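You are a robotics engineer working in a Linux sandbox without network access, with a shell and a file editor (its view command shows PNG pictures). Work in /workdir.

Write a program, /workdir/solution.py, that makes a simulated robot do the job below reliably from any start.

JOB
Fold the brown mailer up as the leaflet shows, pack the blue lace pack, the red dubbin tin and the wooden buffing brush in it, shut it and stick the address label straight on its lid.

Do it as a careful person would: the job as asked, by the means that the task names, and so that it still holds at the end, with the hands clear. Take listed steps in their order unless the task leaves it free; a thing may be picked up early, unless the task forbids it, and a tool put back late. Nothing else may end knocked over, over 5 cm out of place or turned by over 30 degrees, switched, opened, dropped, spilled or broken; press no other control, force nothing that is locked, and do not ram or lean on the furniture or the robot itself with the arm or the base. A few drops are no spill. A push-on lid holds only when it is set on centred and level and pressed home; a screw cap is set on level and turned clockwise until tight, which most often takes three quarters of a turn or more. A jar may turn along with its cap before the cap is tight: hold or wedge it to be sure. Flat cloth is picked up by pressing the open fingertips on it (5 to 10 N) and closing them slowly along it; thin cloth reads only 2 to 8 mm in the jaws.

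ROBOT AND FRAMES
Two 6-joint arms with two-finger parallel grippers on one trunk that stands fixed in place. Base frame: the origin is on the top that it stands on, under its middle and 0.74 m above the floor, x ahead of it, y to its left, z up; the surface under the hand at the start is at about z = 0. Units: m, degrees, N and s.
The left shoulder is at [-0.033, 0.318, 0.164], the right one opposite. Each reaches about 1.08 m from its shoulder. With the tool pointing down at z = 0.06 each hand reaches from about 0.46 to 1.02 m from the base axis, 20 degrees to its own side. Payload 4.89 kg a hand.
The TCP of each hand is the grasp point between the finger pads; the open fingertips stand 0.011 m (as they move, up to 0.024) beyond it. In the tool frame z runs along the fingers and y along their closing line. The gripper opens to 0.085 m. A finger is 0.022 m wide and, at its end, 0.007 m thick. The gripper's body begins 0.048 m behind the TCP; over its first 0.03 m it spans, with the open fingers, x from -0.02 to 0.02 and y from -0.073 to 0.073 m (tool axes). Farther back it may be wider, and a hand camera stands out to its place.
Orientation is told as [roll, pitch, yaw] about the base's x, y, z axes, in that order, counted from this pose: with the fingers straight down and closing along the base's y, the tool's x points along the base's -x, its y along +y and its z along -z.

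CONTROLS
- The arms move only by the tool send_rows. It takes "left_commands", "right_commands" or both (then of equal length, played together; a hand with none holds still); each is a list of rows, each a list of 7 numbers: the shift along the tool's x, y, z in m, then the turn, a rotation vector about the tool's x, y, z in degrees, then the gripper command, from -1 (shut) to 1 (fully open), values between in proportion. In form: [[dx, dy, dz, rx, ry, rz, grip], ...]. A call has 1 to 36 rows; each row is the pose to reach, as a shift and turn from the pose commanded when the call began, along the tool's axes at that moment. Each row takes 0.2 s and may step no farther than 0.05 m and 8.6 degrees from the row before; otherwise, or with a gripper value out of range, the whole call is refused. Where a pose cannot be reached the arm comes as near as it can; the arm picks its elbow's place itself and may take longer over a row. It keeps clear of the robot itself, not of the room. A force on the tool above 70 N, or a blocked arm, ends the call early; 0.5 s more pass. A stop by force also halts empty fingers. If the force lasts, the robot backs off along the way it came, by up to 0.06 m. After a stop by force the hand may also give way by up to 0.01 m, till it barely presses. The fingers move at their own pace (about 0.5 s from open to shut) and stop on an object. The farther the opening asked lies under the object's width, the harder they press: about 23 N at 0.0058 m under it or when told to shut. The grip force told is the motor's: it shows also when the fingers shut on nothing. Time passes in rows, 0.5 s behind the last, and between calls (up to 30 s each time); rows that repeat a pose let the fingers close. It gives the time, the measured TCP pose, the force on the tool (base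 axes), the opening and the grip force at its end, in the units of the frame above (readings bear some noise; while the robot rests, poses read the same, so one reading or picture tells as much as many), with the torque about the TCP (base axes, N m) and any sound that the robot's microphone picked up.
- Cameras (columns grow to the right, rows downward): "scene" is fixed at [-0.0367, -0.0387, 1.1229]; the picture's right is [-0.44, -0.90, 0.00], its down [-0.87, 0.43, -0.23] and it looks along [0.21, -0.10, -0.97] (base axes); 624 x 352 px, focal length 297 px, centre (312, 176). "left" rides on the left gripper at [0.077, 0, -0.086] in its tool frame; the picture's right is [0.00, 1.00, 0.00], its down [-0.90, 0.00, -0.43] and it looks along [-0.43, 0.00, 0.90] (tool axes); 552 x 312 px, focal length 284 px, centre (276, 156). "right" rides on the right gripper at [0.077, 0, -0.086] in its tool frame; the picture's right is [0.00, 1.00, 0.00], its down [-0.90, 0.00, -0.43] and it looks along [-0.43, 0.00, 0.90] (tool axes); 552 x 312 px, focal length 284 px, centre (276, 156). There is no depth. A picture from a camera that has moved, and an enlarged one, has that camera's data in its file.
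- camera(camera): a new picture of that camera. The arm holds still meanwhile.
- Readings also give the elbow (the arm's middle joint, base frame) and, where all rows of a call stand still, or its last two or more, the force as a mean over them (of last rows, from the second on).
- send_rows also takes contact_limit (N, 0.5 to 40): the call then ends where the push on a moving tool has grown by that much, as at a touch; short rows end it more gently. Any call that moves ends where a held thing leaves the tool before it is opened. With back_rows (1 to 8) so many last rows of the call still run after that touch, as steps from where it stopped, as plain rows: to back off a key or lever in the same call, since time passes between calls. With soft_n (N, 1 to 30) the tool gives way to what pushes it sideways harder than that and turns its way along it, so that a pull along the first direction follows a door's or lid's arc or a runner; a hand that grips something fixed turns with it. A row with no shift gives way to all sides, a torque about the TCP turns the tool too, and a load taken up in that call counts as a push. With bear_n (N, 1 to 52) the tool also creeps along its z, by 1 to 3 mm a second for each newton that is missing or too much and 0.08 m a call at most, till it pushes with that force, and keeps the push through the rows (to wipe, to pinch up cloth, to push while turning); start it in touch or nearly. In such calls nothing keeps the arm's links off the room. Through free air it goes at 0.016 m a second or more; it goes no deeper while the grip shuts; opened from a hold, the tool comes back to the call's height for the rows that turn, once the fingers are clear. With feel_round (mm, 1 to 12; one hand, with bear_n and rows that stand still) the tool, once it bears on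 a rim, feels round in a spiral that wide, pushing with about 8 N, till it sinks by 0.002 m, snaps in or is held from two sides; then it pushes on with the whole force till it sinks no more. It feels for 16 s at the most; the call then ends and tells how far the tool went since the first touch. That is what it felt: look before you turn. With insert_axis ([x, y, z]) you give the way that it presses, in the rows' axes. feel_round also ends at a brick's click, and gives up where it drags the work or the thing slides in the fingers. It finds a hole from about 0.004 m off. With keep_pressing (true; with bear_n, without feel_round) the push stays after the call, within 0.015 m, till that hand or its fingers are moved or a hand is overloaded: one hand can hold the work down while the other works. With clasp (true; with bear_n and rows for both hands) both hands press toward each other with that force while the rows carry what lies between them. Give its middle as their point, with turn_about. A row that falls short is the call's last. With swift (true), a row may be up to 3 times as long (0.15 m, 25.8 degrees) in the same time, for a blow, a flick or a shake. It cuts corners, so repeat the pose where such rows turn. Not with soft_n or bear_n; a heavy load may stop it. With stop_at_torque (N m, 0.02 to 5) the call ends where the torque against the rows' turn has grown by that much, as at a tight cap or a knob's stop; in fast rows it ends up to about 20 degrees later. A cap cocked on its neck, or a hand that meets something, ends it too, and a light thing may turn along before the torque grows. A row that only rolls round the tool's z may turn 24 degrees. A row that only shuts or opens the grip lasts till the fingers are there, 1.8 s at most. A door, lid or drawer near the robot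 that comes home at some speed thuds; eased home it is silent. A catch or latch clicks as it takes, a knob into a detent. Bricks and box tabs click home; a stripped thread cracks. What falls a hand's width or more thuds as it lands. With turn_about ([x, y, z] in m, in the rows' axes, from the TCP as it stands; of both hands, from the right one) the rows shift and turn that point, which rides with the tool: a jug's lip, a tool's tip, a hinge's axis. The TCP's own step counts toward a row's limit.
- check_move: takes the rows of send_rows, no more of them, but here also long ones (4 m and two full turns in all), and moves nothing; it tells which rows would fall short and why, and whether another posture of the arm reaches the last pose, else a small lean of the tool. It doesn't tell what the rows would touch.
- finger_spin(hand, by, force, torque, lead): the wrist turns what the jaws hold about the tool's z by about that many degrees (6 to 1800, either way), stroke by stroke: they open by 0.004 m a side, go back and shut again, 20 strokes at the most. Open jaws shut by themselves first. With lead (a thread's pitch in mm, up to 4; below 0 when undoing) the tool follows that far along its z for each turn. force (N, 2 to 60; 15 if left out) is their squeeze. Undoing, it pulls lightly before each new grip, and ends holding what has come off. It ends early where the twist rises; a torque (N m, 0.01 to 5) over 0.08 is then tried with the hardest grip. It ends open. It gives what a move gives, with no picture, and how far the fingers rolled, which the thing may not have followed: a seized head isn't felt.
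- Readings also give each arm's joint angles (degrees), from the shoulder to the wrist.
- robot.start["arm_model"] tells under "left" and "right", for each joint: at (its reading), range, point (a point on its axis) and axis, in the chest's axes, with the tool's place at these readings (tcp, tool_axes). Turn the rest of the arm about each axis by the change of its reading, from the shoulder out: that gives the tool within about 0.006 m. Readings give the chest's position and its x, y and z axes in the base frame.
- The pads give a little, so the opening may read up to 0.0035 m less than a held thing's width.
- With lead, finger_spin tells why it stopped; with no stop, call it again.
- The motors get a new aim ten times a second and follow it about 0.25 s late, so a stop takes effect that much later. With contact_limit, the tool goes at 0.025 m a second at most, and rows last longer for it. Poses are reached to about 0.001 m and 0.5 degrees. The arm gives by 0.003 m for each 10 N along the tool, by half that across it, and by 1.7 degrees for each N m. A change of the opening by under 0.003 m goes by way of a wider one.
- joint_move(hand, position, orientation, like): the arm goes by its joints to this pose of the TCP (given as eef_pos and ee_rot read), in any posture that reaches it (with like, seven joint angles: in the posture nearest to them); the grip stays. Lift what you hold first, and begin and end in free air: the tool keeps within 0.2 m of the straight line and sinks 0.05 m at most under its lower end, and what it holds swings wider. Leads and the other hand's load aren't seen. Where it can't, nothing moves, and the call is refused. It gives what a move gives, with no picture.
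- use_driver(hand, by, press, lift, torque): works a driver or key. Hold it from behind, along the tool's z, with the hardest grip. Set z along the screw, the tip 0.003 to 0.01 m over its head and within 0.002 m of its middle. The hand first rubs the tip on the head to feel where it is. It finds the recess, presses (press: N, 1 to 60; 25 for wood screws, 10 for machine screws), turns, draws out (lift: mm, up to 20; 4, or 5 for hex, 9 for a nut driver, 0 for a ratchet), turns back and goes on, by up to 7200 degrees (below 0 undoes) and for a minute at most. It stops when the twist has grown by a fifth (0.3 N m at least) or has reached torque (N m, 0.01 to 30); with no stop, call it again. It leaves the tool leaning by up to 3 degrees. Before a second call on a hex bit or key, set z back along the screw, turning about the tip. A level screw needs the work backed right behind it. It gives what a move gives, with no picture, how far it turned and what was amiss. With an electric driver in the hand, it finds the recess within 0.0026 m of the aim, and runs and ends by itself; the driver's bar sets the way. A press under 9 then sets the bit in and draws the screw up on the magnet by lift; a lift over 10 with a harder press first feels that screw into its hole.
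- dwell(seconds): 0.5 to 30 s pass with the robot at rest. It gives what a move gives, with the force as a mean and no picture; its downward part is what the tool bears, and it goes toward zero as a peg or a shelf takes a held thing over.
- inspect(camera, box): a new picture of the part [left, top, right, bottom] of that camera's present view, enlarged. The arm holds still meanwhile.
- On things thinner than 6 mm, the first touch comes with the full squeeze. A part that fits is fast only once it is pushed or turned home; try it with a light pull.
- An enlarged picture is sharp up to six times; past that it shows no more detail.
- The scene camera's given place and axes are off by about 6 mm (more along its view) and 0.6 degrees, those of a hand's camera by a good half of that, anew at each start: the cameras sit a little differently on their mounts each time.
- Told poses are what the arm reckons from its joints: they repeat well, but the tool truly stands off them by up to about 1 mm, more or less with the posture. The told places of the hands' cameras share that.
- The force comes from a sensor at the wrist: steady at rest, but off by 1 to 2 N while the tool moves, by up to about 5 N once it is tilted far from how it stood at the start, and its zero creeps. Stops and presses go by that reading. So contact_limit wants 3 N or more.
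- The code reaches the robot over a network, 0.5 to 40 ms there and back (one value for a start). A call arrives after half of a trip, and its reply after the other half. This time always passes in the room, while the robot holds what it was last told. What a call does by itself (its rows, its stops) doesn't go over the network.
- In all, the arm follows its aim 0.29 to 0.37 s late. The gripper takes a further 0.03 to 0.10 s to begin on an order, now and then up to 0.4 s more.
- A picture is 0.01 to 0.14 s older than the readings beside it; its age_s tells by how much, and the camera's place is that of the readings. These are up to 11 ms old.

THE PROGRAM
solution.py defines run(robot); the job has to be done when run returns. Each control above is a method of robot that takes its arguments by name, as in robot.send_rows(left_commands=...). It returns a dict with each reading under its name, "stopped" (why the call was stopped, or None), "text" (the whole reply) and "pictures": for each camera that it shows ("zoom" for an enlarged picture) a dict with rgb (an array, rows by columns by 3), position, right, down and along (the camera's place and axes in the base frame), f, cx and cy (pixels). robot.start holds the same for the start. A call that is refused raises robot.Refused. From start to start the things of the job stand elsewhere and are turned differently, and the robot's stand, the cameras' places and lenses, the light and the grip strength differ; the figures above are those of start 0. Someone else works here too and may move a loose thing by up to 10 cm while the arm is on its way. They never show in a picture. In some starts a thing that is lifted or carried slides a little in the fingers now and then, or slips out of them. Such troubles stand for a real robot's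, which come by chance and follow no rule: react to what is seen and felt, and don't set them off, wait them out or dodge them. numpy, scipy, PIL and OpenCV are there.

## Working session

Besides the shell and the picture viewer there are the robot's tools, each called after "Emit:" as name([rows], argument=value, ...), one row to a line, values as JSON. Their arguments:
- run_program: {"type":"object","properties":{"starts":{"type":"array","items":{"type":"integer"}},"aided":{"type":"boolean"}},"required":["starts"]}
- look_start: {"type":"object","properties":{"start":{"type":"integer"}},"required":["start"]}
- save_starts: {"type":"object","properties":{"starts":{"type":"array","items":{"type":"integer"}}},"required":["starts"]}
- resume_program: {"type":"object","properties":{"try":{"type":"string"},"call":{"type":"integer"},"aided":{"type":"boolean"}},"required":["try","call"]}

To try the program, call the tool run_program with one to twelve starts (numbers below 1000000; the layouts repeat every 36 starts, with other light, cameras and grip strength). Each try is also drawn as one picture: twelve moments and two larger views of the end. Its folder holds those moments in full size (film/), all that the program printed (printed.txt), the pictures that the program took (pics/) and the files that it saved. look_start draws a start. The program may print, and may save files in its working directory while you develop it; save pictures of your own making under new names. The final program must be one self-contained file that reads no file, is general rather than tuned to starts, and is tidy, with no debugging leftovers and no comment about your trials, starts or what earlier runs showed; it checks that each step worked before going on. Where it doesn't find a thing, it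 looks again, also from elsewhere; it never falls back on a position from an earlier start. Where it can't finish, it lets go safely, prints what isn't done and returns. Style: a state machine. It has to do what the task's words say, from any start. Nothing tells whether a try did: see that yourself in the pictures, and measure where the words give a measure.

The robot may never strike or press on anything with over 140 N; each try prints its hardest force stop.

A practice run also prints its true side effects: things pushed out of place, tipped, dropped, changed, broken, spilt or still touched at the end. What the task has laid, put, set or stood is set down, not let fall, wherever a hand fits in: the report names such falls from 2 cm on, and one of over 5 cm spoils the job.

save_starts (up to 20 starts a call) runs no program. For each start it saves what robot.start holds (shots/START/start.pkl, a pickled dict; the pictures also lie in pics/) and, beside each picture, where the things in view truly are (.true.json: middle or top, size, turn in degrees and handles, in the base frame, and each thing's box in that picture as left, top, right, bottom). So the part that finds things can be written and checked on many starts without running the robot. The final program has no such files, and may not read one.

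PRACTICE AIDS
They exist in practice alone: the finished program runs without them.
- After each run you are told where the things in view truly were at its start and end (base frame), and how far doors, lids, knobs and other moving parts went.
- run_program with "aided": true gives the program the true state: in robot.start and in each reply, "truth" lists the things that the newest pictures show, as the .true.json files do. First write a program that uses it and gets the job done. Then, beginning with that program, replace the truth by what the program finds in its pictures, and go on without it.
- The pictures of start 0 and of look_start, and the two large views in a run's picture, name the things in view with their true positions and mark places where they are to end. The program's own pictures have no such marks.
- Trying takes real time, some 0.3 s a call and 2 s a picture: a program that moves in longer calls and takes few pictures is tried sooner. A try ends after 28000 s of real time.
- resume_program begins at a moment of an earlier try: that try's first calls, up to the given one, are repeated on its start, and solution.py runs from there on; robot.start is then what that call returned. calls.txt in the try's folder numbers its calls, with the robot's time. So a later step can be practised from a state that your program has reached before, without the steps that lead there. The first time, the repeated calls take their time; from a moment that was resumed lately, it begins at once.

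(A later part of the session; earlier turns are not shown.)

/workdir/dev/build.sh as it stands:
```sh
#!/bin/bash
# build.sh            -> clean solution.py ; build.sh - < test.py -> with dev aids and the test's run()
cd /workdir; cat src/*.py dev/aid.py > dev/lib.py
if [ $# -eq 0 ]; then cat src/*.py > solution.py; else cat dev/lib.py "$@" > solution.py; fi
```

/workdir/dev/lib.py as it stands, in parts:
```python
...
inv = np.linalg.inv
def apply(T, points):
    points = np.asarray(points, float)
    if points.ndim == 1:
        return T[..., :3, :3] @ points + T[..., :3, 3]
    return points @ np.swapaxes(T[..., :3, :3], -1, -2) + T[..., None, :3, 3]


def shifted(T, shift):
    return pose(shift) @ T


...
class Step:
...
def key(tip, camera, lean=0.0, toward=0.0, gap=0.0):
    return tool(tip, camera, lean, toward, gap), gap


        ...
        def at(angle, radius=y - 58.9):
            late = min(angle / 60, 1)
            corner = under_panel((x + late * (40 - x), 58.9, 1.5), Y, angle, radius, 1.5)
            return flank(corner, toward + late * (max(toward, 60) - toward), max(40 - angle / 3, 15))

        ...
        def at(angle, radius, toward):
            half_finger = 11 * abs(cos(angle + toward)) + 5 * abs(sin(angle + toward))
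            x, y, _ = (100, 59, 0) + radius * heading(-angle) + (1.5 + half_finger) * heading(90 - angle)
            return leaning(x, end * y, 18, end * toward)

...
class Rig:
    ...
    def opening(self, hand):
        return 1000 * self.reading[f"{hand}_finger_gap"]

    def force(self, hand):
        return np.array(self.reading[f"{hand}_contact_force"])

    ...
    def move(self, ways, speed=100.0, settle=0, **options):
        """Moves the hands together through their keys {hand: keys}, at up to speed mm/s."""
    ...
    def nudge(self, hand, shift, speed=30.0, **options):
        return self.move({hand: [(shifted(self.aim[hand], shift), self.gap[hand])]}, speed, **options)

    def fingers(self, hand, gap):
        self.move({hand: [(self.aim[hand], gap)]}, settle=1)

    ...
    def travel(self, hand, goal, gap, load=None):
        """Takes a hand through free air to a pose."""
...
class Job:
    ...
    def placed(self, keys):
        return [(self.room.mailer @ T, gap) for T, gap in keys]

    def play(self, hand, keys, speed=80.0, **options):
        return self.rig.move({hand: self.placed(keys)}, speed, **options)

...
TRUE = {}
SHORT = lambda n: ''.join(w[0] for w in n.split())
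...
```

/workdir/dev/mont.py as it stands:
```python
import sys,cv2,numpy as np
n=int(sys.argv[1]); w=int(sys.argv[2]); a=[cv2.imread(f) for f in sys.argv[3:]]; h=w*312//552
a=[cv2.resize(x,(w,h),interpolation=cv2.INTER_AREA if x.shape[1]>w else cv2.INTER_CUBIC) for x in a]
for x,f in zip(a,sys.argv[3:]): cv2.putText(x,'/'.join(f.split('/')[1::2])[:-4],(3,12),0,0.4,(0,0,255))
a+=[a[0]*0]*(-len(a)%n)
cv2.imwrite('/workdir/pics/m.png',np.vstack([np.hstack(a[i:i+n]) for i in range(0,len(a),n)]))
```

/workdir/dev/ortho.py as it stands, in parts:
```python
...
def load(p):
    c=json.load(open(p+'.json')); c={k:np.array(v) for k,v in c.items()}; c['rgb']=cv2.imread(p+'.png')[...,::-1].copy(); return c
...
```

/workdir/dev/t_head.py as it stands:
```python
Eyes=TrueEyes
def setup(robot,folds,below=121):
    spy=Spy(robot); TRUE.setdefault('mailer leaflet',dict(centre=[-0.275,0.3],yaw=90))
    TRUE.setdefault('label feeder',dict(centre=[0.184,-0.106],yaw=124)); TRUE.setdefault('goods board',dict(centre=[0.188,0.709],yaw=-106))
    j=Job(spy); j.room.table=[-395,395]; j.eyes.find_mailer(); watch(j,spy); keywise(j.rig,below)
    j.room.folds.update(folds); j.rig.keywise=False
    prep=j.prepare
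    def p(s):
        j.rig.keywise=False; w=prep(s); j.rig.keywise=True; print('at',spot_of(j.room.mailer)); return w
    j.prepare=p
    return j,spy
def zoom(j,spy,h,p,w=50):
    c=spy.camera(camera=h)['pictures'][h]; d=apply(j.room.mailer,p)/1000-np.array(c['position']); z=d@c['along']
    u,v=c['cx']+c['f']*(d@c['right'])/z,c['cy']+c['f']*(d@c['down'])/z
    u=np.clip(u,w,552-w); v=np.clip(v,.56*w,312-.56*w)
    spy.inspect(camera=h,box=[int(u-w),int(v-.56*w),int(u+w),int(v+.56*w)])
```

```bash
cd /workdir && cat runs/040_start1/printed.txt | tail -30; ls runs/040_start1 runs/040_start1/film runs/03[4-9]_start1/pics; python3 -c "
import json
for f in ['shots/0/pics/000_scene.true.json']:
    d=json.load(open(f))
    for t in (d if isinstance(d,list) else d.get('things',d)): print(t)
" | cut -c1-420; ls shots/0/pics pics
```

```text
[99.8 -5.7 31.6] [-4.6 -0.2  1.6] g9.2 bw82.5 fw89.9 rfe89.6 riw110.9 row90.0 rwt69.2 {}
[99.8 -5.5 30.6] [-1.5 -0.1 -0.2] g13.6 bw82.5 fw89.9 rfe89.6 riw110.4 row89.9 rwt67.4 {}
[100.2  -5.8  21.4] [-2.   0.3  0.3] g13.6 bw82.5 fw89.9 rfe89.6 riw112.3 row90.0 rwt66.3 {}
[99.9 -5.9 13.4] [-1.7  0.1  0.6] g13.6 bw82.5 fw89.9 rfe89.6 riw112.9 row90.0 rwt65.7 {}
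[99.8 -5.8 10. ] [-1.5  0.2  1.5] g13.6 bw82.5 fw89.9 rfe89.6 riw113.2 row90.0 rwt65.5 {}
[99.6 -5.3  9.1] [-0.4 -2.4  8.8] g13.2 bw82.5 fw89.8 rfe89.6 riw109.5 row90.0 rwt69.2 {}
[99.7 -5.1  8.8] [-2.9 -3.8 18.4] g13.6 bw82.5 fw89.8 rfe89.6 riw109.4 row89.9 rwt69.3 {}
[99.8 -4.8  8.6] [-3.1 -6.4 25.4] g13.6 bw82.5 fw89.8 rfe89.6 riw109.3 row89.9 rwt69.4 {}
[99.6 -4.4  8.5] [-1.7 -7.2 34.3] g13.6 bw82.5 fw89.8 rfe89.6 riw109.2 row89.9 rwt69.4 {}
[99.6 -4.1  8.4] [ -1.8 -10.3  43.5] g13.6 bw82.6 fw89.8 rfe89.6 riw109.2 row89.9 rwt69.5 {}
[99.7 -3.5  8.4] [-1.5 -8.2 42.9] g13.6 bw82.6 fw89.7 rfe89.6 riw109.2 row89.9 rwt69.5 {}
[99.7 -4.4  9.1] [-2.2  2.2  8.4] g13.6 bw82.6 fw89.7 rfe89.6 riw109.4 row89.9 rwt69.3 {}
[99.7 -4.9  9. ] [-1.8  0.7  9.2] g13.6 bw82.6 fw89.4 rfe89.6 riw109.5 row89.9 rwt69.3 {"left joints allow a turn about the tool's z of": [160.0, -190.0]}
[99.8 -3.7  8.4] [-1.2 -8.6 42.7] g13.6 bw82.6 fw85.9 rfe89.6 riw109.2 row89.9 rwt69.5 {}
[99.6 -4.3  9.2] [-1.7  2.6  8.9] g13.6 bw82.6 fw85.8 rfe89.6 riw109.4 row89.9 rwt69.3 {}
[99.9 -4.9 10. ] [0.1 0.5 1. ] g35.6 bw82.6 fw85.8 rfe89.6 riw103.9 row90.0 rwt65.6 {}
runs/034_start1/pics:
208_right.json
208_right.png
209_left.json
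209_left.png
210_scene.json
210_scene.png
218_right.json
218_right.png
219_left.json
219_left.png
220_scene.json
220_scene.png

runs/035_start1/pics:
116_right.json
116_right.png
117_scene.json
117_scene.png
156_right.json
156_right.png
157_scene.json
157_scene.png
163_right.json
163_right.png
164_scene.json
164_scene.png

runs/036_start1/pics:
163_right.json
163_right.png
167_right.json
167_right.png

runs/037_start1/pics:
175_left.json
175_left.png

runs/038_start1/pics:
168_right.json
168_right.png
169_zoom.json
169_zoom.png
170_right.json
170_right.png
171_zoom.json
171_zoom.png
172_left.json
172_left.png
173_zoom.json
173_zoom.png
175_right.json
175_right.png
176_zoom.json
176_zoom.png
177_right.json
177_right.png
178_zoom.json
178_zoom.png

runs/040_start1:
calls.txt
film
film.png
printed.txt
solution.py

runs/040_start1/film:
00_230s.png
01_230s.png
02_230s.png
03_245s.png
04_245s.png
05_245s.png
06_245s.png
07_245s.png
08_245s.png
09_254s.png
10_254s.png
11_254s.png
{'name': 'brown mailer', 'centre': [0.133, -0.193, 0.002], 'size': [0.206, 0.118, 0.003], 'yaw': -74.0, 'tilt': 0, 'foot_top_z': [0.0, 0.003], 'box': [297, 161, 357, 219]}
{'name': 'blue lace pack', 'centre': [0.301, -0.579, 0.018], 'size': [0.09, 0.042, 0.017], 'yaw': -65.0, 'tilt': 0, 'foot_top_z': [0.009, 0.026]}
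{'name': 'brown mailer inside', 'top': [0.137, -0.192, 0.003], 'size': [0.162, 0.091], 'yaw': -74.0}
{'name': 'red dubbin tin', 'centre': [0.382, -0.539, 0.018], 'size': [0.053, 0.053, 0.018], 'yaw': -69.0, 'tilt': 0, 'foot_top_z': [0.009, 0.027]}
{'name': 'wooden buffing brush', 'centre': [0.458, -0.491, 0.019], 'size': [0.1, 0.034, 0.019], 'yaw': -58.0, 'tilt': 0, 'foot_top_z': [0.009, 0.028]}
{'name': 'address label', 'centre': [0.124, 0.176, 0.075], 'size': [0.1, 0.092, 0.0], 'yaw': -111.0, 'tilt': 0, 'foot_top_z': [0.074, 0.076], 'box': [220, 219, 250, 248]}
{'name': 'brown mailer tuck flap', 'centre': [0.407, -0.115, 0.002], 'handles': [[0.433, -0.107, 0.002]], 'moves': 'turns', 'axis': [0.28, -0.96, 0.0], 'pivot': [0.374, -0.124, 0.002], 'now': -0.0, 'shut_open': [90.0, 0.0], 'box': [259, 120, 301, 157]}
{'name': 'mailer leaflet', 'centre': [0.588, -0.175, 0.133], 'size': [0.42, 0.193, 0.265], 'yaw': -88.0, 'tilt': 0, 'foot_top_z': [0.0, 0.265], 'box': [200, 17, 330, 136]}
{'name': 'brown mailer lid', 'centre': [0.319, -0.14, 0.002], 'moves': 'turns', 'axis': [0.28, -0.96, 0.0], 'pivot': [0.264, -0.156, 0.002], 'now': -0.0, 'shut_open': [90.0, 0.0], 'box': [267, 129, 321, 179]}
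{'name': 'brown mailer left lid wing', 'centre': [0.285, -0.024, 0.002], 'handles': [[0.287, 0.009, 0.002]], 'moves': 'turns', 'axis': [0.96, 0.28, 0.0], 'pivot': [0.292, -0.052, 0.002], 'now': 0.0, 'shut_open': [90.0, 0.0], 'box': [259, 160, 286, 183]}
{'name': 'brown mailer back wall', 'centre': [0.227, -0.167, 0.002], 'moves': 'turns', 'axis': [0.28, -0.96, 0.0], 'pivot': [0.19, -0.177, 0.002], 'now': -0.0, 'shut_open': [90.0, 0.0], 'box': [285, 148, 336, 195]}
{'name': 'brown mailer left back ear', 'centre': [0.19, -0.045, 0.002], 'handles': [[0.181, -0.027, 0.002]], 'moves': 'turns', 'axis': [0.96, 0.28, 0.0], 'pivot': [0.2, -0.07, 0.002], 'now': 0.0, 'shut_open': [90.0, 0.0], 'box': [277, 181, 297, 203]}
{'name': 'brown mailer right lid wing', 'centre': [0.352, -0.256, 0.002], 'handles': [[0.37, -0.283, 0.002]], 'moves': 'turns', 'axis': [-0.96, -0.28, 0.0], 'pivot': [0.343, -0.229, 0.002], 'now': 0.0, 'shut_open': [90.0, 0.0], 'box': [304, 124, 326, 148]}
{'name': 'brown mailer right back ear', 'centre': [0.26, -0.289, 0.002], 'handles': [[0.262, -0.309, 0.002]], 'moves': 'turns', 'axis': [-0.96, -0.28, 0.0], 'pivot': [0.255, -0.262, 0.002], 'now': 0.0, 'shut_open': [90.0, 0.0], 'box': [323, 142, 345, 161]}
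{'name': 'label feeder', 'centre': [0.158, 0.163, 0.038], 'size': [0.12, 0.118, 0.075], 'yaw': -111.0, 'tilt': 0, 'foot_top_z': [0.0, 0.075], 'box': [218, 205, 256, 239]}
{'name': 'brown mailer left outer wall', 'centre': [0.094, -0.057, 0.002], 'moves': 'turns', 'axis': [0.96, 0.28, 0.0], 'pivot': [0.104, -0.094, 0.002], 'now': -0.0, 'shut_open': [90.0, 0.0], 'box': [282, 196, 318, 232]}
pics:
grid0.png
grid1.png
grid2.png
grip.png
leaf.png
m.png
ortho.png

shots/0/pics:
000_left.json
000_left.png
000_left.true.json
000_right.json
000_right.png
000_right.true.json
000_scene.json
000_scene.png
000_scene.true.json
```

View /workdir/pics/leaf.png

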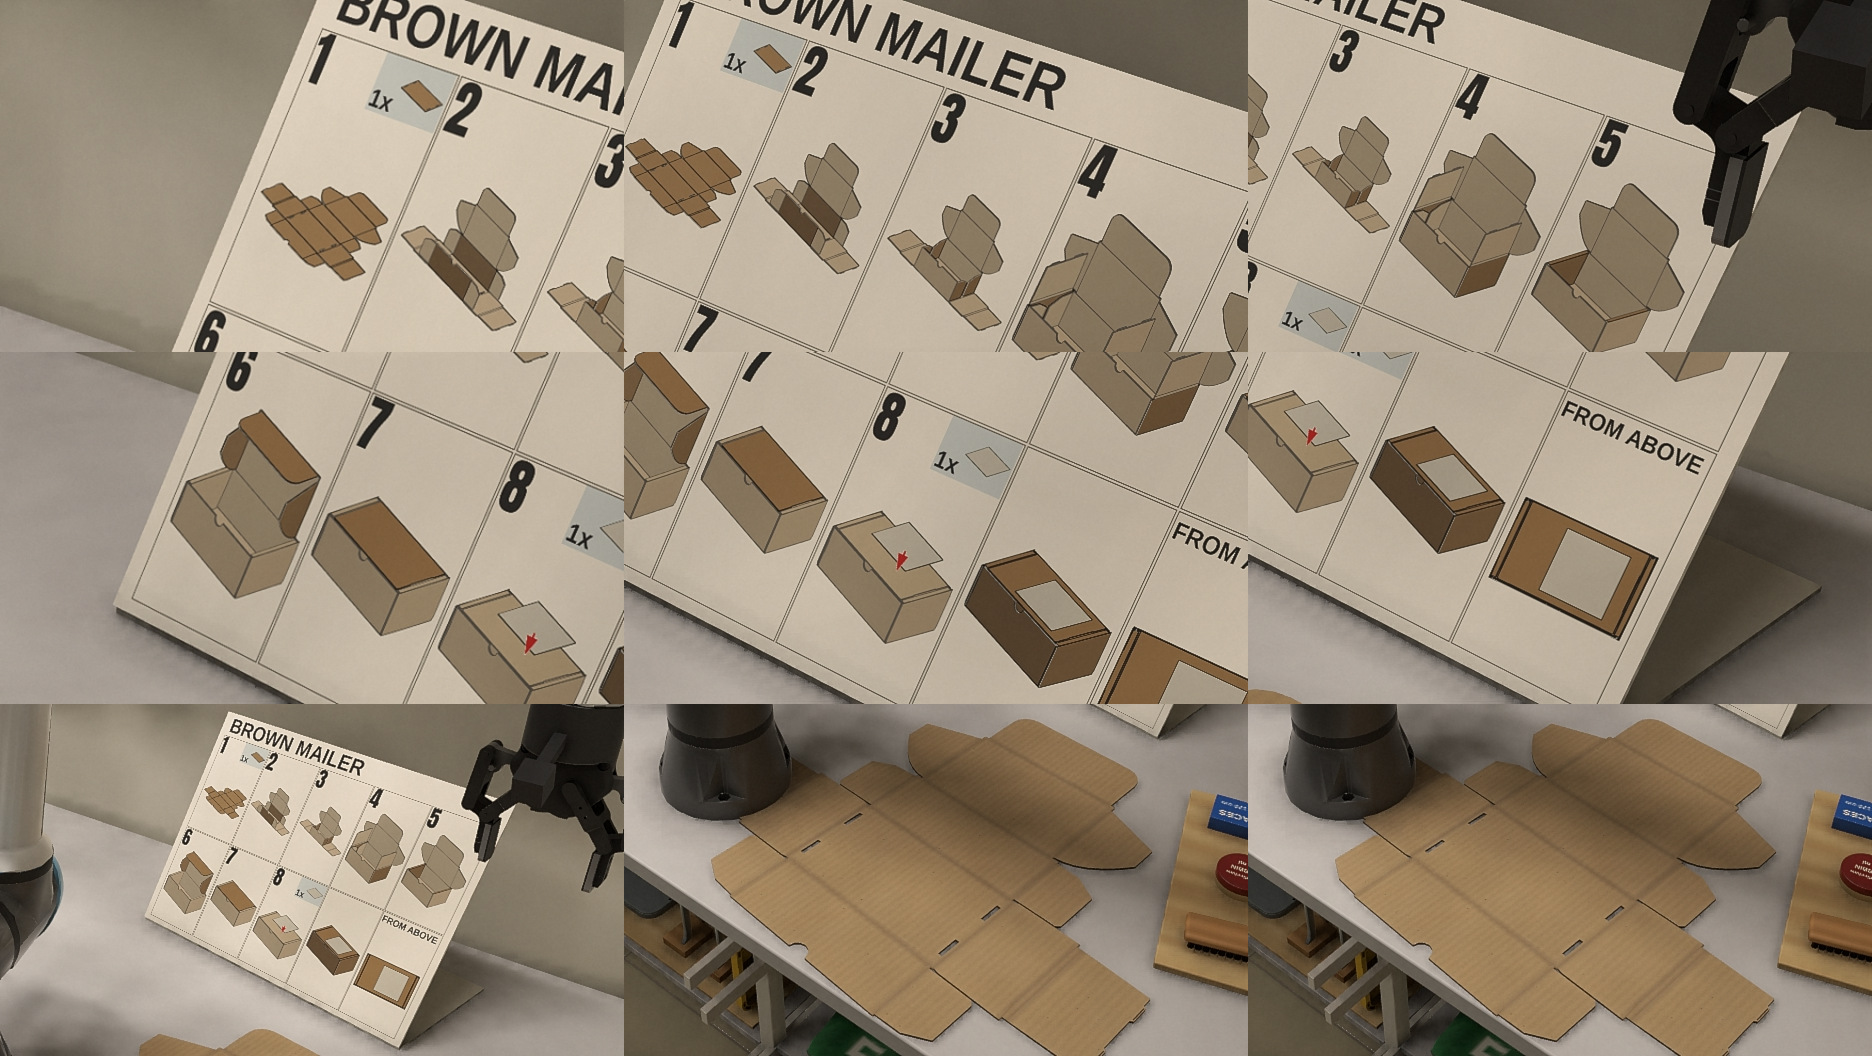

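```bash
cd /workdir && python3 dev/mont.py 2 552 runs/038_start1/pics/16[89]_*.png runs/038_start1/pics/17[0-8]_*.png; python3 - <<'E'
import json,glob
seen={}
for f in sorted(glob.glob('shots/*/pics/*.true.json')):
    d=json.load(open(f))
    for t in d:
        if t['name'] not in seen: seen[t['name']]=(f,t)
for n,(f,t) in seen.items():
    if any(k in n for k in ('inner','top','slot','tab','front')): print(f,{k:v for k,v in t.items() if k!='box'})
print(list(seen))
E
```

```text
Traceback (most recent call last):
  File "<stdin>", line 6, in <module>
TypeError: string indices must be integers, not 'str'
```

View /workdir/pics/m.png

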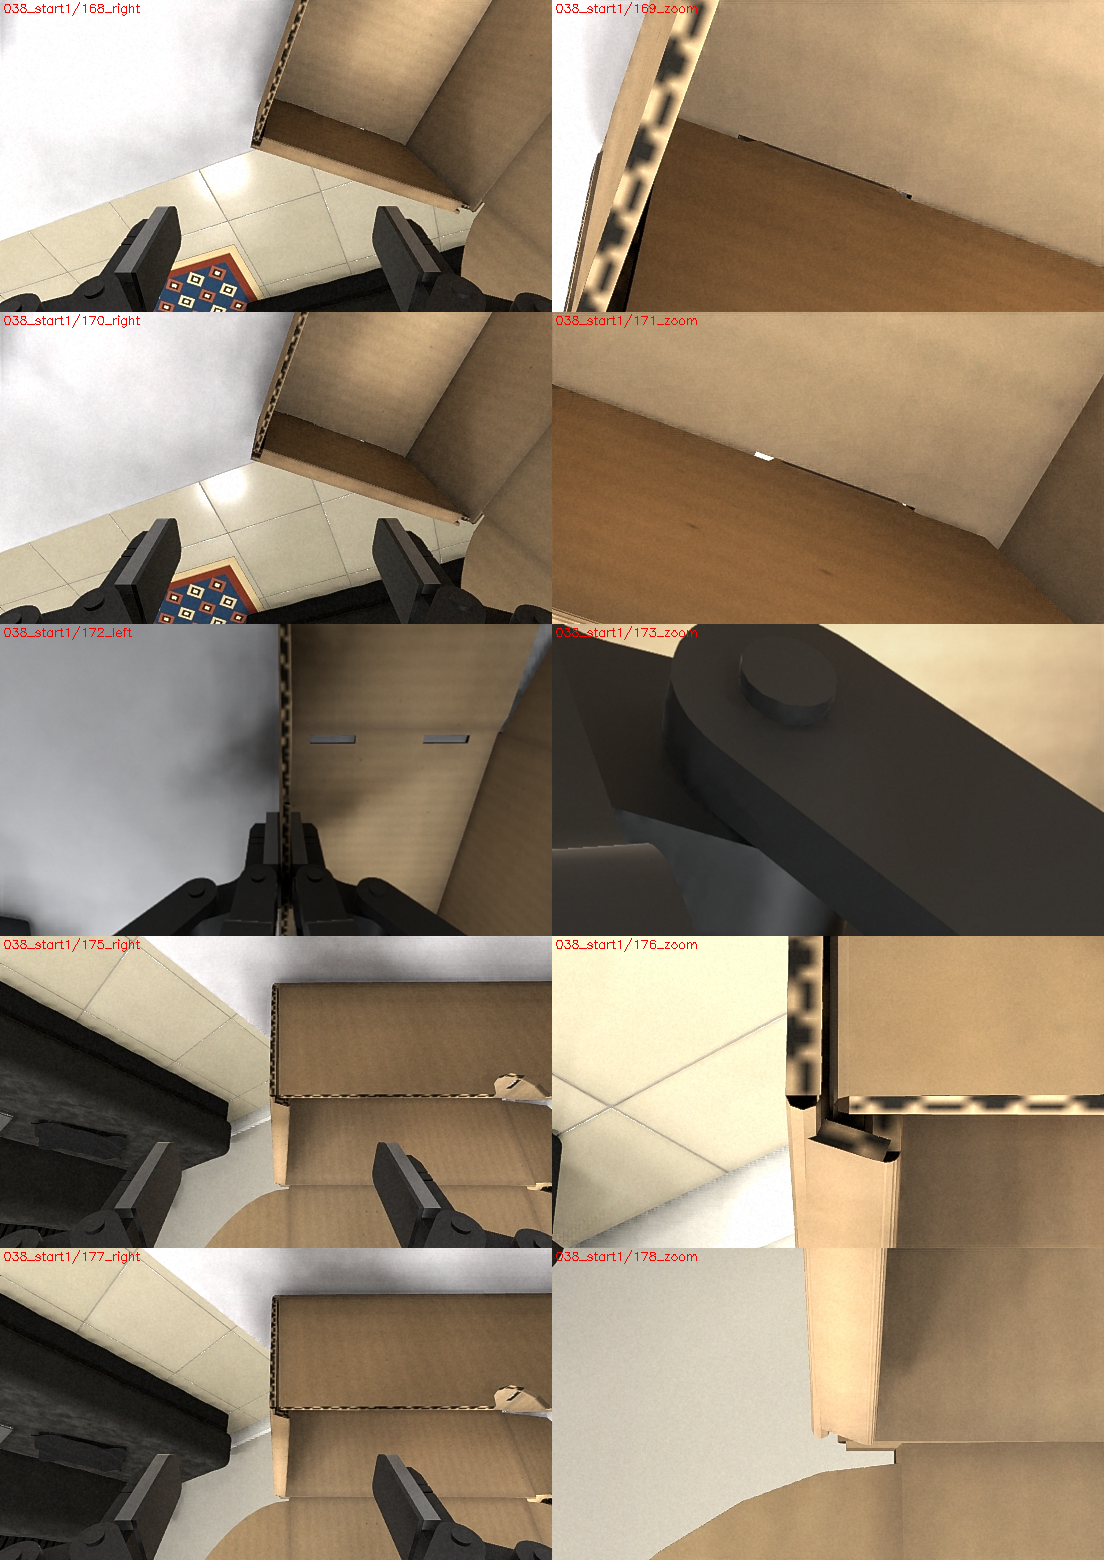

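```bash
cd /workdir
dev/build.sh dev/t_head.py - <<'E'
def run(robot):
    j,spy=setup(robot,{'front wall':81}); rig=j.rig; rig.gap={'left':0,'right':0}; spy.log=None
    keys=set(robot.start)
    def tell(): print(apply(inv(j.room.mailer)@rig.at('right'),(0,0,24.2)),rig.force('right')@j.room.mailer[:3,:3],'g%.1f'%rig.opening('right'),*['%s%.1f'%(SHORT(n),t['now']) for n,t in sorted(spy.fresh.items()) if 'now' in t and n[:2]!='le' and 'wing' not in n],{k:v for k,v in rig.reading.items() if k not in keys and 'allow' not in k})
    j.play('right',[key((99,-6,31),270,gap=16)],20,settle=2); tell()
    rig.fingers('left',30)
    rig.nudge('left',(0,0,60),150)
    j.room.folds['back wall']=82
    for cam in (0,180):
        try:
            rig.travel('left',*j.placed([key((-50,90,290),cam,gap=70)])[0]); break
        except Trouble as e: print(e)
    j.play('left',[key((-50,90,235),cam,gap=70)],100); tell()
    for y in (40,30,22,16): j.play('left',[key((-50,y,235),cam,gap=70)],60,settle=1); tell()
    rig.fingers('right',0); tell()
    j.play('right',[key((99.5,-6,31),270,gap=13)],20,settle=2); tell()
    for z in (14,10,6,2,-2,-6): 
        j.play('right',[key((99.5,-6,z),270,gap=13)],30,settle=1); tell()
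        if rig.force('right')[2]>25: break
    j.play('right',[key((99.5,-6,z+16),270,gap=13)],30,settle=1); tell()
    rig.fingers('right',35); tell()
    j.play('left',[key((-50,70,235),cam,gap=70)],60,settle=1); tell()
E
```

```text
(no output)
```

Emit:
resume_program(try="035_start1", call=120, aided=true)

```text
start 1: the program ran to its end; ended at 260 s after 19 calls; force stops 0; side effects: kit box right side is still touched; kit box right inner is still touched; picture: runs/041_start1/film.png
truly, at the start (base frame, m): brown mailer middle [0.246, 0.246, 0.002], turned 89.0 degrees; blue lace pack middle [0.102, 0.734, 0.018], turned -110.0 degrees; brown mailer inside top [0.242, 0.246, 0.003], turned 89.0 degrees; red dubbin tin middle [0.187, 0.704, 0.018], turned -114.0 degrees; wooden buffing brush middle [0.275, 0.684, 0.019], turned -103.0 degrees; address label middle [0.214, -0.086, 0.075], turned 124.0 degrees; brown mailer left front ear middle [0.34, 0.118, 0.002], turned to -0.0 degrees (shut 90.0, open 0.0); brown mailer left inner wall middle [0.242, 0.021, 0.002], turned to 0.0 degrees (shut 90.0, open 0.0); goods board middle [0.188, 0.709, 0.005], turned -106.0 degrees; brown mailer left wall top middle [0.243, 0.062, 0.002], turned to 0.0 degrees (shut 90.0, open 0.0); brown mailer left outer wall middle [0.244, 0.104, 0.002], turned to -0.0 degrees (shut 90.0, open 0.0); brown mailer front wall middle [0.344, 0.244, 0.002], turned to 0.0 degrees (shut 90.0, open 0.0); label feeder middle [0.184, -0.106, 0.038], turned 124.0 degrees; brown mailer left back ear middle [0.148, 0.121, 0.002], turned to 0.0 degrees (shut 90.0, open 0.0); brown mailer right front ear middle [0.345, 0.371, 0.002], turned to -0.0 degrees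 (shut 90.0, open 0.0); brown mailer right inner wall middle [0.25, 0.471, 0.002], turned to 0.0 degrees (shut 90.0, open 0.0)
truly, at the end (base frame, m): brown mailer middle [0.328, 0.183, 0.002], turned -41.0 degrees; blue lace pack middle [0.102, 0.734, 0.018], turned -110.0 degrees; brown mailer inside top [0.331, 0.186, 0.003], turned -41.0 degrees; wooden buffing brush middle [0.275, 0.684, 0.019], turned -103.0 degrees; address label middle [0.214, -0.086, 0.075], turned 124.0 degrees; brown mailer right inner wall middle [0.393, 0.127, 0.047], turned to 102.7 degrees (shut 90.0, open 0.0); brown mailer right outer wall middle [0.407, 0.115, 0.04], turned to 89.2 degrees (shut 90.0, open 0.0); brown mailer right front ear middle [0.379, 0.089, 0.042], turned to 89.4 degrees (shut 90.0, open 0.0); brown mailer right wall top middle [0.405, 0.117, 0.08], turned to 58.0 degrees (shut 90.0, open 0.0); brown mailer tuck flap middle [0.364, 0.224, 0.228], turned to 0.9 degrees (shut 90.0, open 0.0); brown mailer front wall middle [0.286, 0.134, 0.039], turned to 81.8 degrees (shut 90.0, open 0.0); brown mailer back wall middle [0.367, 0.228, 0.04], turned to 90.2 degrees (shut 90.0, open 0.0); brown mailer right lid wing middle [0.457, 0.147, 0.135], turned to 0.9 degrees (shut 90.0, open 0.0); brown mailer lid middle [0.366, 0.226, 0.136], turned to 1.4 degrees (shut 90.0, open 0.0); brown mailer left lid wing middle [0.274, 0.305, 0.135], turned to 0.2 degrees (shut 90.0, open 0.0); brown mailer left back ear middle [0.276, 0.315, 0.039], turned to -13.6 degrees (shut 90.0, open 0.0)
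truly, parts that move: brown mailer left front ear turns from 90 (shut) to 0 (open) degrees: -0 at the start, -0.7 to -0 on the way, -0.7 at the end; brown mailer left inner wall turns from 90 (shut) to 0 (open) degrees: 0 at the start, 0 to 0 on the way, 0 at the end; brown mailer left wall top turns from 90 (shut) to 0 (open) degrees: 0 at the start, 0 to 1.1 on the way, 1.1 at the end; brown mailer left outer wall turns from 90 (shut) to 0 (open) degrees: -0 at the start, -0 to 0.3 on the way, 0 at the end; brown mailer front wall turns from 90 (shut) to 0 (open) degrees: 0 at the start, 0 to 89.9 on the way, 81.8 at the end; brown mailer left back ear turns from 90 (shut) to 0 (open) degrees: 0 at the start, -13.7 to 0 on the way, -13.6 at the end; brown mailer right front ear turns from 90 (shut) to 0 (open) degrees: -0 at the start, -0 to 89.8 on the way, 89.4 at the end; brown mailer right inner wall turns from 90 (shut) to 0 (open) degrees: 0 at the start, 0 to 115.1 on the way, 102.7 at the end
[99.7 -5.5 30.6] [-1.6  0.2  0.1] g16.4 bw82.5 fw89.9 rfe89.6 riw109.0 row89.8 rwt66.9 {}
[99.9 -5.4 30.6] [-0.5 -0.2  0.2] g16.8 bw82.4 fw89.6 l0.7 rfe89.5 riw106.3 row89.5 rwt64.7 tf0.9 {}
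[99.9 -5.4 30.6] [-0.5 -0.   0.1] g16.8 bw85.7 fw89.6 l0.7 rfe89.5 riw106.3 row89.5 rwt64.7 tf0.9 {}
[99.9 -5.4 30.6] [-0.4 -0.1 -0.3] g16.8 bw87.9 fw89.6 l0.7 rfe89.5 riw106.3 row89.5 rwt64.7 tf0.9 {}
[99.9 -5.4 30.6] [-0.4 -0.  -0.1] g16.8 bw89.6 fw82.7 l1.1 rfe89.5 riw106.3 row89.5 rwt64.7 tf0.9 {}
[99.8 -5.5 30.6] [-0.7 -0.6 -0.3] g16.8 bw90.1 fw82.1 l2.3 rfe89.5 riw106.4 row89.6 rwt64.7 tf0.9 {}
[99.8 -5.5 30.5] [-0.6 -0.4 -0.4] g9.2 bw90.3 fw82.1 l2.2 rfe89.7 riw114.2 row90.1 rwt65.8 tf0.9 {}
[100.9  -6.   30.3] [-0.2 -0.3 -0.2] g11.6 bw90.4 fw81.8 l1.8 rfe89.8 riw115.1 row90.1 rwt61.8 tf0.9 {}
[101.1  -5.6  13.7] [ 0.6 -0.1  1. ] g13.6 bw90.5 fw81.8 l1.6 rfe89.7 riw113.9 row90.0 rwt62.1 tf0.9 {}
[101.1  -5.7  10.2] [-0.   0.6  1.5] g13.6 bw90.5 fw81.8 l1.6 rfe89.8 riw114.3 row90.0 rwt62.0 tf0.9 {}
[101.2  -5.4   9.6] [-0.  -2.3 10.7] g13.6 bw90.5 fw81.9 l1.6 rfe89.6 riw112.7 row90.0 rwt63.7 tf0.9 {}
[101.2  -4.9   9.1] [ 0.8 -3.2 18.2] g13.6 bw90.7 fw82.0 l1.6 rfe89.6 riw109.7 row89.9 rwt66.9 tf0.9 {}
[101.3  -4.7   8.7] [ 0.5 -5.4 25.1] g13.6 bw90.7 fw82.3 l1.6 rfe89.6 riw107.3 row90.0 rwt69.3 tf0.9 {}
[100.6  -6.2  13.1] [-0.8  0.3 -1.6] g13.2 bw90.6 fw82.3 l1.5 rfe89.5 riw109.5 row89.9 rwt67.0 tf0.9 {}
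[100.7  -5.8  13.3] [-0.2 -0.2 -0.3] g35.6 bw90.5 fw81.8 l1.4 rfe89.4 riw102.7 row89.2 rwt58.0 tf0.9 {}
[100.7  -5.8  13.4] [-0.3 -0.3 -0.2] g35.6 bw90.2 fw81.8 l1.4 rfe89.4 riw102.7 row89.2 rwt58.0 tf0.9 {}
```

```bash
cd /workdir && dev/build.sh dev/t_head.py - <<'E'
def run(robot):
    j,spy=setup(robot,{'front wall':81}); rig=j.rig; rig.gap={'left':0,'right':0}; spy.log=None
    keys=set(robot.start)
    def tell(): print(apply(inv(j.room.mailer)@rig.at('right'),(0,0,24.2)),rig.force('right')@j.room.mailer[:3,:3],'g%.1f'%rig.opening('right'),*['%s%.1f'%(SHORT(n),t['now']) for n,t in sorted(spy.fresh.items()) if 'now' in t and n[:2]!='le' and 'wing' not in n and 'tuck' not in n],{k:v for k,v in rig.reading.items() if k not in keys and 'allow' not in k})
    rig.fingers('left',30)
    rig.nudge('left',(0,0,60),150)
    j.room.folds['back wall']=82
    for cam in (0,180):
        try:
            rig.travel('left',*j.placed([key((-50,90,290),cam,gap=70)])[0]); break
        except Trouble as e: print(e)
    j.play('left',[key((-50,90,235),cam,gap=70)],100); tell()
    for y in (36,26,16,6): 
        j.play('left',[key((-50,y,235),cam,gap=70)],40,settle=1); tell()
        if TRUE['back wall']['now']>88.5: break
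    for z in (27,23): j.play('right',[key((99.8,-6,z),270,gap=0)],30,settle=1); tell()
    j.play('right',[key((99.8,-6,29),270,gap=0)],30,settle=1); tell()
    j.play('right',[key((99.8,-6,29),270,gap=8)],20,settle=2); tell()
    for z in (14,10,6,2,-2,-6): 
        j.play('right',[key((99.8,-6,z),270,gap=8)],30,settle=1); tell()
        if rig.force('right')[2]>30: break
    j.play('right',[key((99.8,-6,z+12),270,gap=8)],30,settle=1); tell()
    rig.fingers('right',35); tell()
    j.play('left',[key((-50,70,235),cam,gap=70)],60,settle=1); tell()
E
```

```text
(no output)
```

Emit:
resume_program(try="035_start1", call=120, aided=true)

```text
start 1: the program ran to its end; ended at 261 s after 20 calls; force stops 0; side effects: kit box right roll is still touched; picture: runs/042_start1/film.png
truly, at the start (base frame, m): brown mailer middle [0.246, 0.246, 0.002], turned 89.0 degrees; blue lace pack middle [0.102, 0.734, 0.018], turned -110.0 degrees; brown mailer inside top [0.242, 0.246, 0.003], turned 89.0 degrees; red dubbin tin middle [0.187, 0.704, 0.018], turned -114.0 degrees; wooden buffing brush middle [0.275, 0.684, 0.019], turned -103.0 degrees; address label middle [0.214, -0.086, 0.075], turned 124.0 degrees; brown mailer left front ear middle [0.34, 0.118, 0.002], turned to -0.0 degrees (shut 90.0, open 0.0); brown mailer left inner wall middle [0.242, 0.021, 0.002], turned to 0.0 degrees (shut 90.0, open 0.0); goods board middle [0.188, 0.709, 0.005], turned -106.0 degrees; brown mailer left wall top middle [0.243, 0.062, 0.002], turned to 0.0 degrees (shut 90.0, open 0.0); brown mailer left outer wall middle [0.244, 0.104, 0.002], turned to -0.0 degrees (shut 90.0, open 0.0); brown mailer front wall middle [0.344, 0.244, 0.002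], turned to 0.0 degrees (shut 90.0, open 0.0); label feeder middle [0.184, -0.106, 0.038], turned 124.0 degrees; brown mailer left back ear middle [0.148, 0.121, 0.002], turned to 0.0 degrees (shut 90.0, open 0.0); brown mailer right front ear middle [0.345, 0.371, 0.002], turned to -0.0 degrees (shut 90.0, open 0.0); brown mailer right inner wall middle [0.25, 0.471, 0.002], turned to 0.0 degrees (shut 90.0, open 0.0)
truly, at the end (base frame, m): brown mailer middle [0.322, 0.189, 0.002], turned -41.0 degrees; blue lace pack middle [0.102, 0.734, 0.018], turned -110.0 degrees; brown mailer inside top [0.325, 0.192, 0.003], turned -41.0 degrees; wooden buffing brush middle [0.275, 0.684, 0.019], turned -103.0 degrees; address label middle [0.214, -0.086, 0.075], turned 124.0 degrees; brown mailer right outer wall middle [0.4, 0.122, 0.04], turned to 89.8 degrees (shut 90.0, open 0.0); brown mailer right inner wall middle [0.395, 0.126, 0.042], turned to 105.3 degrees (shut 90.0, open 0.0); brown mailer right front ear middle [0.374, 0.096, 0.042], turned to 89.5 degrees (shut 90.0, open 0.0); brown mailer right wall top middle [0.398, 0.124, 0.08], turned to 74.0 degrees (shut 90.0, open 0.0); brown mailer tuck flap middle [0.358, 0.23, 0.228], turned to 1.0 degrees (shut 90.0, open 0.0); brown mailer front wall middle [0.281, 0.141, 0.039], turned to 83.0 degrees (shut 90.0, open 0.0); brown mailer back wall middle [0.361, 0.234, 0.04], turned to 90.1 degrees (shut 90.0, open 0.0); brown mailer right lid wing middle [0.451, 0.153, 0.135], turned to 0.9 degrees (shut 90.0, open 0.0); brown mailer lid middle [0.36, 0.233, 0.136], turned to 1.5 degrees (shut 90.0, open 0.0); brown mailer left lid wing middle [0.269, 0.312, 0.135], turned to 0.2 degrees (shut 90.0, open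 0.0); brown mailer left back ear middle [0.27, 0.321, 0.039], turned to -13.6 degrees (shut 90.0, open 0.0)
truly, parts that move: brown mailer left front ear turns from 90 (shut) to 0 (open) degrees: -0 at the start, -0.7 to -0 on the way, -0.7 at the end; brown mailer left inner wall turns from 90 (shut) to 0 (open) degrees: 0 at the start, 0 to 0 on the way, 0 at the end; brown mailer left wall top turns from 90 (shut) to 0 (open) degrees: 0 at the start, 0 to 0 on the way, 0 at the end; brown mailer left outer wall turns from 90 (shut) to 0 (open) degrees: -0 at the start, -0 to 0.3 on the way, 0.3 at the end; brown mailer front wall turns from 90 (shut) to 0 (open) degrees: 0 at the start, 0 to 89.9 on the way, 83 at the end; brown mailer left back ear turns from 90 (shut) to 0 (open) degrees: 0 at the start, -13.7 to 0 on the way, -13.6 at the end; brown mailer right front ear turns from 90 (shut) to 0 (open) degrees: -0 at the start, -0 to 89.8 on the way, 89.5 at the end; brown mailer right inner wall turns from 90 (shut) to 0 (open) degrees: 0 at the start, 0 to 115.9 on the way, 105.3 at the end
[100.8  -5.4  31.6] [-1.1  0.   2.8] g9.2 bw82.5 fw89.8 l0.7 rfe89.6 riw110.9 row90.0 rwt69.2 {}
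[100.8  -5.4  31.6] [-0.9 -0.3  2.9] g9.2 bw84.3 fw89.8 l4.3 rfe89.6 riw110.9 row90.0 rwt69.1 {}
[100.8  -5.4  31.6] [-0.9 -0.1  2.7] g9.2 bw86.9 fw89.8 l3.9 rfe89.6 riw110.9 row90.0 rwt69.1 {}
[100.8  -5.4  31.6] [-0.9 -0.4  3. ] g9.2 bw89.2 fw89.8 l4.0 rfe89.6 riw110.9 row90.0 rwt69.1 {}
[100.8  -5.4  31.6] [-0.7 -3.8 14.6] g9.2 bw89.2 fw89.8 l3.9 rfe89.6 riw110.8 row90.0 rwt69.3 {}
[100.8  -5.3  31.5] [-0.9 -5.8 21.5] g9.2 bw89.3 fw89.8 l3.9 rfe89.6 riw110.6 row90.0 rwt69.5 {}
[100.8  -5.3  31.5] [-1.2 -2.3 10.1] g9.2 bw89.3 fw89.8 l3.9 rfe89.6 riw110.6 row90.0 rwt69.5 {}
[100.9  -5.8  28.4] [-0.4 -0.3  0.4] g9.2 bw90.0 fw82.5 l2.3 rfe89.8 riw115.9 row90.2 rwt64.0 {}
[100.7  -4.4  18.4] [-1.2  0.9 11.8] g9.2 bw90.2 fw82.3 l2.3 rfe89.8 riw114.5 row90.1 rwt65.4 {}
[100.8  -4.4  14.7] [-1.2  0.2 12.3] g9.2 bw90.2 fw82.3 l2.3 rfe89.7 riw114.0 row90.1 rwt65.9 {}
[100.9  -4.3  11.1] [-1.6  0.2 12.8] g9.2 bw90.2 fw82.3 l2.3 rfe89.7 riw113.5 row90.1 rwt66.4 {}
[100.9  -4.3   9.7] [-1.7 -1.4 17.6] g9.2 bw90.2 fw82.3 l2.3 rfe89.7 riw112.7 row90.1 rwt67.2 {}
[100.7  -4.    8.9] [-1.5 -4.4 26. ] g9.2 bw90.3 fw82.4 l2.3 rfe89.6 riw110.2 row90.1 rwt69.8 {}
[101.   -3.8   8.5] [-1.5 -5.7 31.4] g9.2 bw90.4 fw82.6 l2.2 rfe89.7 riw106.2 row90.1 rwt73.9 {}
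[101.   -4.4   8.5] [-1.   2.8  6. ] g9.2 bw90.5 fw82.9 l1.8 rfe89.6 riw104.6 row90.0 rwt75.6 {}
[101.   -4.6   9.1] [-0.2  0.2  2.3] g34.9 bw90.5 fw83.0 l1.7 rfe89.5 riw105.3 row89.9 rwt74.0 {}
[101.1  -4.5   9.1] [-0.2 -0.1  2.3] g34.9 bw90.1 fw83.0 l1.5 rfe89.5 riw105.3 row89.8 rwt74.0 {}
```

```bash
cd /workdir && dev/build.sh dev/t_head.py - <<'E'
def run(robot):
    j,spy=setup(robot,{'front wall':81}); rig=j.rig; rig.gap={'left':0,'right':0}; spy.log=None
    keys=set(robot.start)
    def tell(): print(spy.calls,apply(inv(j.room.mailer)@rig.at('right'),(0,0,24.2)),rig.force('right')@j.room.mailer[:3,:3],'g%.1f'%rig.opening('right'),*['%s%.1f'%(SHORT(n),t['now']) for n,t in sorted(spy.fresh.items()) if 'now' in t and n[:1]!='l' and 'wing' not in n and 'tuck' not in n],{k:v for k,v in rig.reading.items() if k not in keys and 'allow' not in k})
    home=rig.aim['left']
    rig.fingers('left',30)
    rig.nudge('left',(0,0,60),150)
    j.room.folds['back wall']=82
    for cam in (0,180):
        try:
            rig.travel('left',*j.placed([key((-50,90,290),cam,gap=70)])[0]); break
        except Trouble as e: print(e)
    j.play('left',[key((-50,90,235),cam,gap=70),key((-50,30,235),cam,gap=70)],130)
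    j.play('left',[key((-50,12,235),cam,gap=70)],40,settle=1); tell()
    j.play('left',[key((-50,60,235),cam,gap=70),key((-50,60,290),cam,gap=70)],130)
    j.room.folds['back wall']=89
    rig.travel('left',shifted(home,60*Z),30); rig.move({'left':[(home,30)]},130); rig.fingers('left',0); tell()
    j.play('right',[key((99.8,-6,31),270,gap=10.5)],20,settle=3); tell()
    for z in (14,11,9.5,8,6.5,5,3,0,-3,-6): 
        j.play('right',[key((99.8,-6,z),270,gap=10.5)],30,settle=1); tell()
        if rig.force('right')[2]>30: break
    j.play('right',[key((99.8,-6,12),270,gap=10.5)],30,settle=1); tell()
    rig.fingers('right',35); tell()
    rig.fingers('left',35); tell()
E
```

```text
(no output)
```

Emit:
resume_program(try="035_start1", call=120, aided=true)

```text
start 1: the program ran to its end; ended at 269 s after 23 calls; force stops 0; side effects: kit box right side is still touched; kit box right inner is still touched; picture: runs/043_start1/film.png
truly, at the start (base frame, m): brown mailer middle [0.246, 0.246, 0.002], turned 89.0 degrees; blue lace pack middle [0.102, 0.734, 0.018], turned -110.0 degrees; brown mailer inside top [0.242, 0.246, 0.003], turned 89.0 degrees; red dubbin tin middle [0.187, 0.704, 0.018], turned -114.0 degrees; wooden buffing brush middle [0.275, 0.684, 0.019], turned -103.0 degrees; address label middle [0.214, -0.086, 0.075], turned 124.0 degrees; brown mailer left front ear middle [0.34, 0.118, 0.002], turned to -0.0 degrees (shut 90.0, open 0.0); brown mailer left inner wall middle [0.242, 0.021, 0.002], turned to 0.0 degrees (shut 90.0, open 0.0); goods board middle [0.188, 0.709, 0.005], turned -106.0 degrees; brown mailer left wall top middle [0.243, 0.062, 0.002], turned to 0.0 degrees (shut 90.0, open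 0.0); brown mailer left outer wall middle [0.244, 0.104, 0.002], turned to -0.0 degrees (shut 90.0, open 0.0); brown mailer front wall middle [0.344, 0.244, 0.002], turned to 0.0 degrees (shut 90.0, open 0.0); label feeder middle [0.184, -0.106, 0.038], turned 124.0 degrees; brown mailer left back ear middle [0.148, 0.121, 0.002], turned to 0.0 degrees (shut 90.0, open 0.0); brown mailer right front ear middle [0.345, 0.371, 0.002], turned to -0.0 degrees (shut 90.0, open 0.0); brown mailer right inner wall middle [0.25, 0.471, 0.002], turned to 0.0 degrees (shut 90.0, open 0.0)
truly, at the end (base frame, m): brown mailer middle [0.329, 0.184, 0.002], turned -41.0 degrees; blue lace pack middle [0.102, 0.734, 0.018], turned -110.0 degrees; brown mailer inside top [0.332, 0.187, 0.003], turned -41.0 degrees; red dubbin tin middle [0.187, 0.704, 0.018], turned -114.0 degrees; wooden buffing brush middle [0.275, 0.684, 0.019], turned -103.0 degrees; address label middle [0.214, -0.086, 0.075], turned 124.0 degrees; brown mailer right inner wall middle [0.394, 0.127, 0.046], turned to 103.1 degrees (shut 90.0, open 0.0); brown mailer right outer wall middle [0.408, 0.116, 0.04], turned to 89.1 degrees (shut 90.0, open 0.0); brown mailer right front ear middle [0.381, 0.09, 0.042], turned to 89.4 degrees (shut 90.0, open 0.0); brown mailer right wall top middle [0.406, 0.117, 0.08], turned to 59.1 degrees (shut 90.0, open 0.0); brown mailer left front ear middle [0.191, 0.218, 0.038], turned to -0.7 degrees (shut 90.0, open 0.0); brown mailer front wall middle [0.287, 0.135, 0.039], turned to 82.9 degrees (shut 90.0, open 0.0); brown mailer left outer wall middle [0.221, 0.276, 0.002], turned to -0.0 degrees (shut 90.0, open 0.0); brown mailer back wall middle [0.368, 0.229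, 0.04], turned to 88.6 degrees (shut 90.0, open 0.0); brown mailer right lid wing middle [0.46, 0.151, 0.135], turned to 0.9 degrees (shut 90.0, open 0.0); brown mailer left back ear middle [0.277, 0.316, 0.039], turned to -13.6 degrees (shut 90.0, open 0.0)
truly, parts that move: brown mailer left front ear turns from 90 (shut) to 0 (open) degrees: -0 at the start, -0.7 to -0 on the way, -0.7 at the end; brown mailer left inner wall turns from 90 (shut) to 0 (open) degrees: 0 at the start, 0 to 0 on the way, 0 at the end; brown mailer left wall top turns from 90 (shut) to 0 (open) degrees: 0 at the start, 0 to 0 on the way, 0 at the end; brown mailer left outer wall turns from 90 (shut) to 0 (open) degrees: -0 at the start, -0 to 0.3 on the way, -0 at the end; brown mailer front wall turns from 90 (shut) to 0 (open) degrees: 0 at the start, 0 to 90 on the way, 82.9 at the end; brown mailer left back ear turns from 90 (shut) to 0 (open) degrees: 0 at the start, -13.7 to 0 on the way, -13.6 at the end; brown mailer right front ear turns from 90 (shut) to 0 (open) degrees: -0 at the start, -0 to 89.7 on the way, 89.4 at the end; brown mailer right inner wall turns from 90 (shut) to 0 (open) degrees: 0 at the start, 0 to 114.7 on the way, 103.1 at the end
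5 [100.8  -5.4  31.6] [-0.9 -0.1  3.1] g9.2 bw89.8 fw89.8 rfe89.6 riw110.9 row90.0 rwt69.2 {}
9 [100.8  -5.6  31.6] [-0.8 -0.4  3.1] g9.2 bw89.8 fw89.9 rfe89.6 riw111.0 row90.0 rwt69.0 {}
10 [100.4  -5.8  30.5] [-1.6 -0.  -0.6] g10.8 bw89.7 fw89.9 rfe89.6 riw113.0 row90.0 rwt65.0 {}
11 [101.   -5.8  13.4] [-1.5  0.2  0.8] g10.8 bw89.6 fw89.9 rfe89.7 riw114.6 row90.1 rwt64.4 {}
12 [100.7  -5.9  10.3] [-1.5  0.2  0.4] g10.8 bw89.6 fw89.9 rfe89.7 riw114.7 row90.1 rwt64.1 {}
13 [100.6  -5.8   9.9] [-1.  -0.4  2.5] g10.8 bw89.6 fw90.0 rfe89.7 riw114.6 row90.1 rwt64.3 {}
14 [100.7  -5.6   9.4] [-1.  -1.5  5.7] g10.8 bw89.4 fw90.0 rfe89.6 riw109.9 row90.0 rwt69.1 {}
15 [100.7  -5.5   9.3] [-0.6 -1.9  7.2] g10.8 bw89.4 fw90.0 rfe89.6 riw109.9 row90.0 rwt69.1 {}
16 [100.7  -5.3   9.1] [-0.7 -3.2 11.4] g10.8 bw89.4 fw89.9 rfe89.6 riw109.9 row90.0 rwt69.1 {}
17 [100.9  -5.1   9. ] [-2.6 -3.2 15.6] g10.8 bw89.4 fw89.9 rfe89.6 riw109.9 row89.9 rwt69.2 {}
18 [100.7  -4.8   8.9] [-1.  -6.  20.8] g10.8 bw89.2 fw89.9 rfe89.6 riw109.8 row90.0 rwt69.2 {}
19 [100.6  -4.6   8.6] [-1.9 -4.  26.7] g10.8 bw89.1 fw89.9 rfe89.6 riw109.8 row89.9 rwt69.2 {}
20 [100.6  -4.5   8.4] [-2.2 -6.2 33.6] g10.8 bw89.1 fw89.9 rfe89.6 riw109.8 row89.9 rwt69.3 {}
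21 [101.4  -5.6  11. ] [-1.6  0.3 -1.1] g10.8 bw89.0 fw89.9 rfe89.6 riw110.5 row90.0 rwt68.9 {}
22 [101.3  -5.5  11.1] [-1.2  0.4 -0.3] g34.9 bw88.9 fw89.9 rfe89.5 riw106.9 row89.5 rwt62.2 {}
23 [101.4  -5.5  11.1] [-0.3  0.4  0.2] g35.1 bw88.6 fw82.9 rfe89.4 riw103.1 row89.1 rwt59.1 {}
```

```bash
cd /workdir && dev/build.sh dev/t_head.py - <<'E'
def run(robot):
    j,spy=setup(robot,{'front wall':81}); rig=j.rig; rig.gap={'left':0,'right':0}; spy.log=None
    keys=set(robot.start)
    def tell(): print(spy.calls,apply(inv(j.room.mailer)@rig.at('right'),(0,0,24.2)),rig.force('right')@j.room.mailer[:3,:3],'g%.1f'%rig.opening('right'),*['%s%.1f'%(SHORT(n),t['now']) for n,t in sorted(spy.fresh.items()) if 'now' in t and n[:1]!='l' and 'wing' not in n and 'tuck' not in n],{k:v for k,v in rig.reading.items() if k not in keys and 'allow' not in k})
    j.play('right',[key((99.8,-6,31),270,gap=12)],20,settle=2); tell()
    for z in (14,6): 
        j.play('right',[key((99.8,-6,z),270,gap=12)],30,settle=1); tell()
    j.play('right',[key((99.8,-6,z),270,gap=8.5)],30,settle=3); tell()
    for z in (4,2,0,-2,-4,-6,-8,-10): 
        j.play('right',[key((99.8,-6,z),270,gap=8.5)],30,settle=1); tell()
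        if rig.force('right')[2]>38: break
    j.play('right',[key((99.8,-6,z),270,gap=14)],30,settle=3); tell()
    j.play('right',[key((99.8,-6,12),270,gap=14)],30,settle=1); tell()
    rig.fingers('right',35); tell()
    rig.fingers('left',35); tell()
    j.play('right',[key((99.8,-6,110),270,gap=35)],130,settle=1); tell()
E
```

```text
(no output)
```

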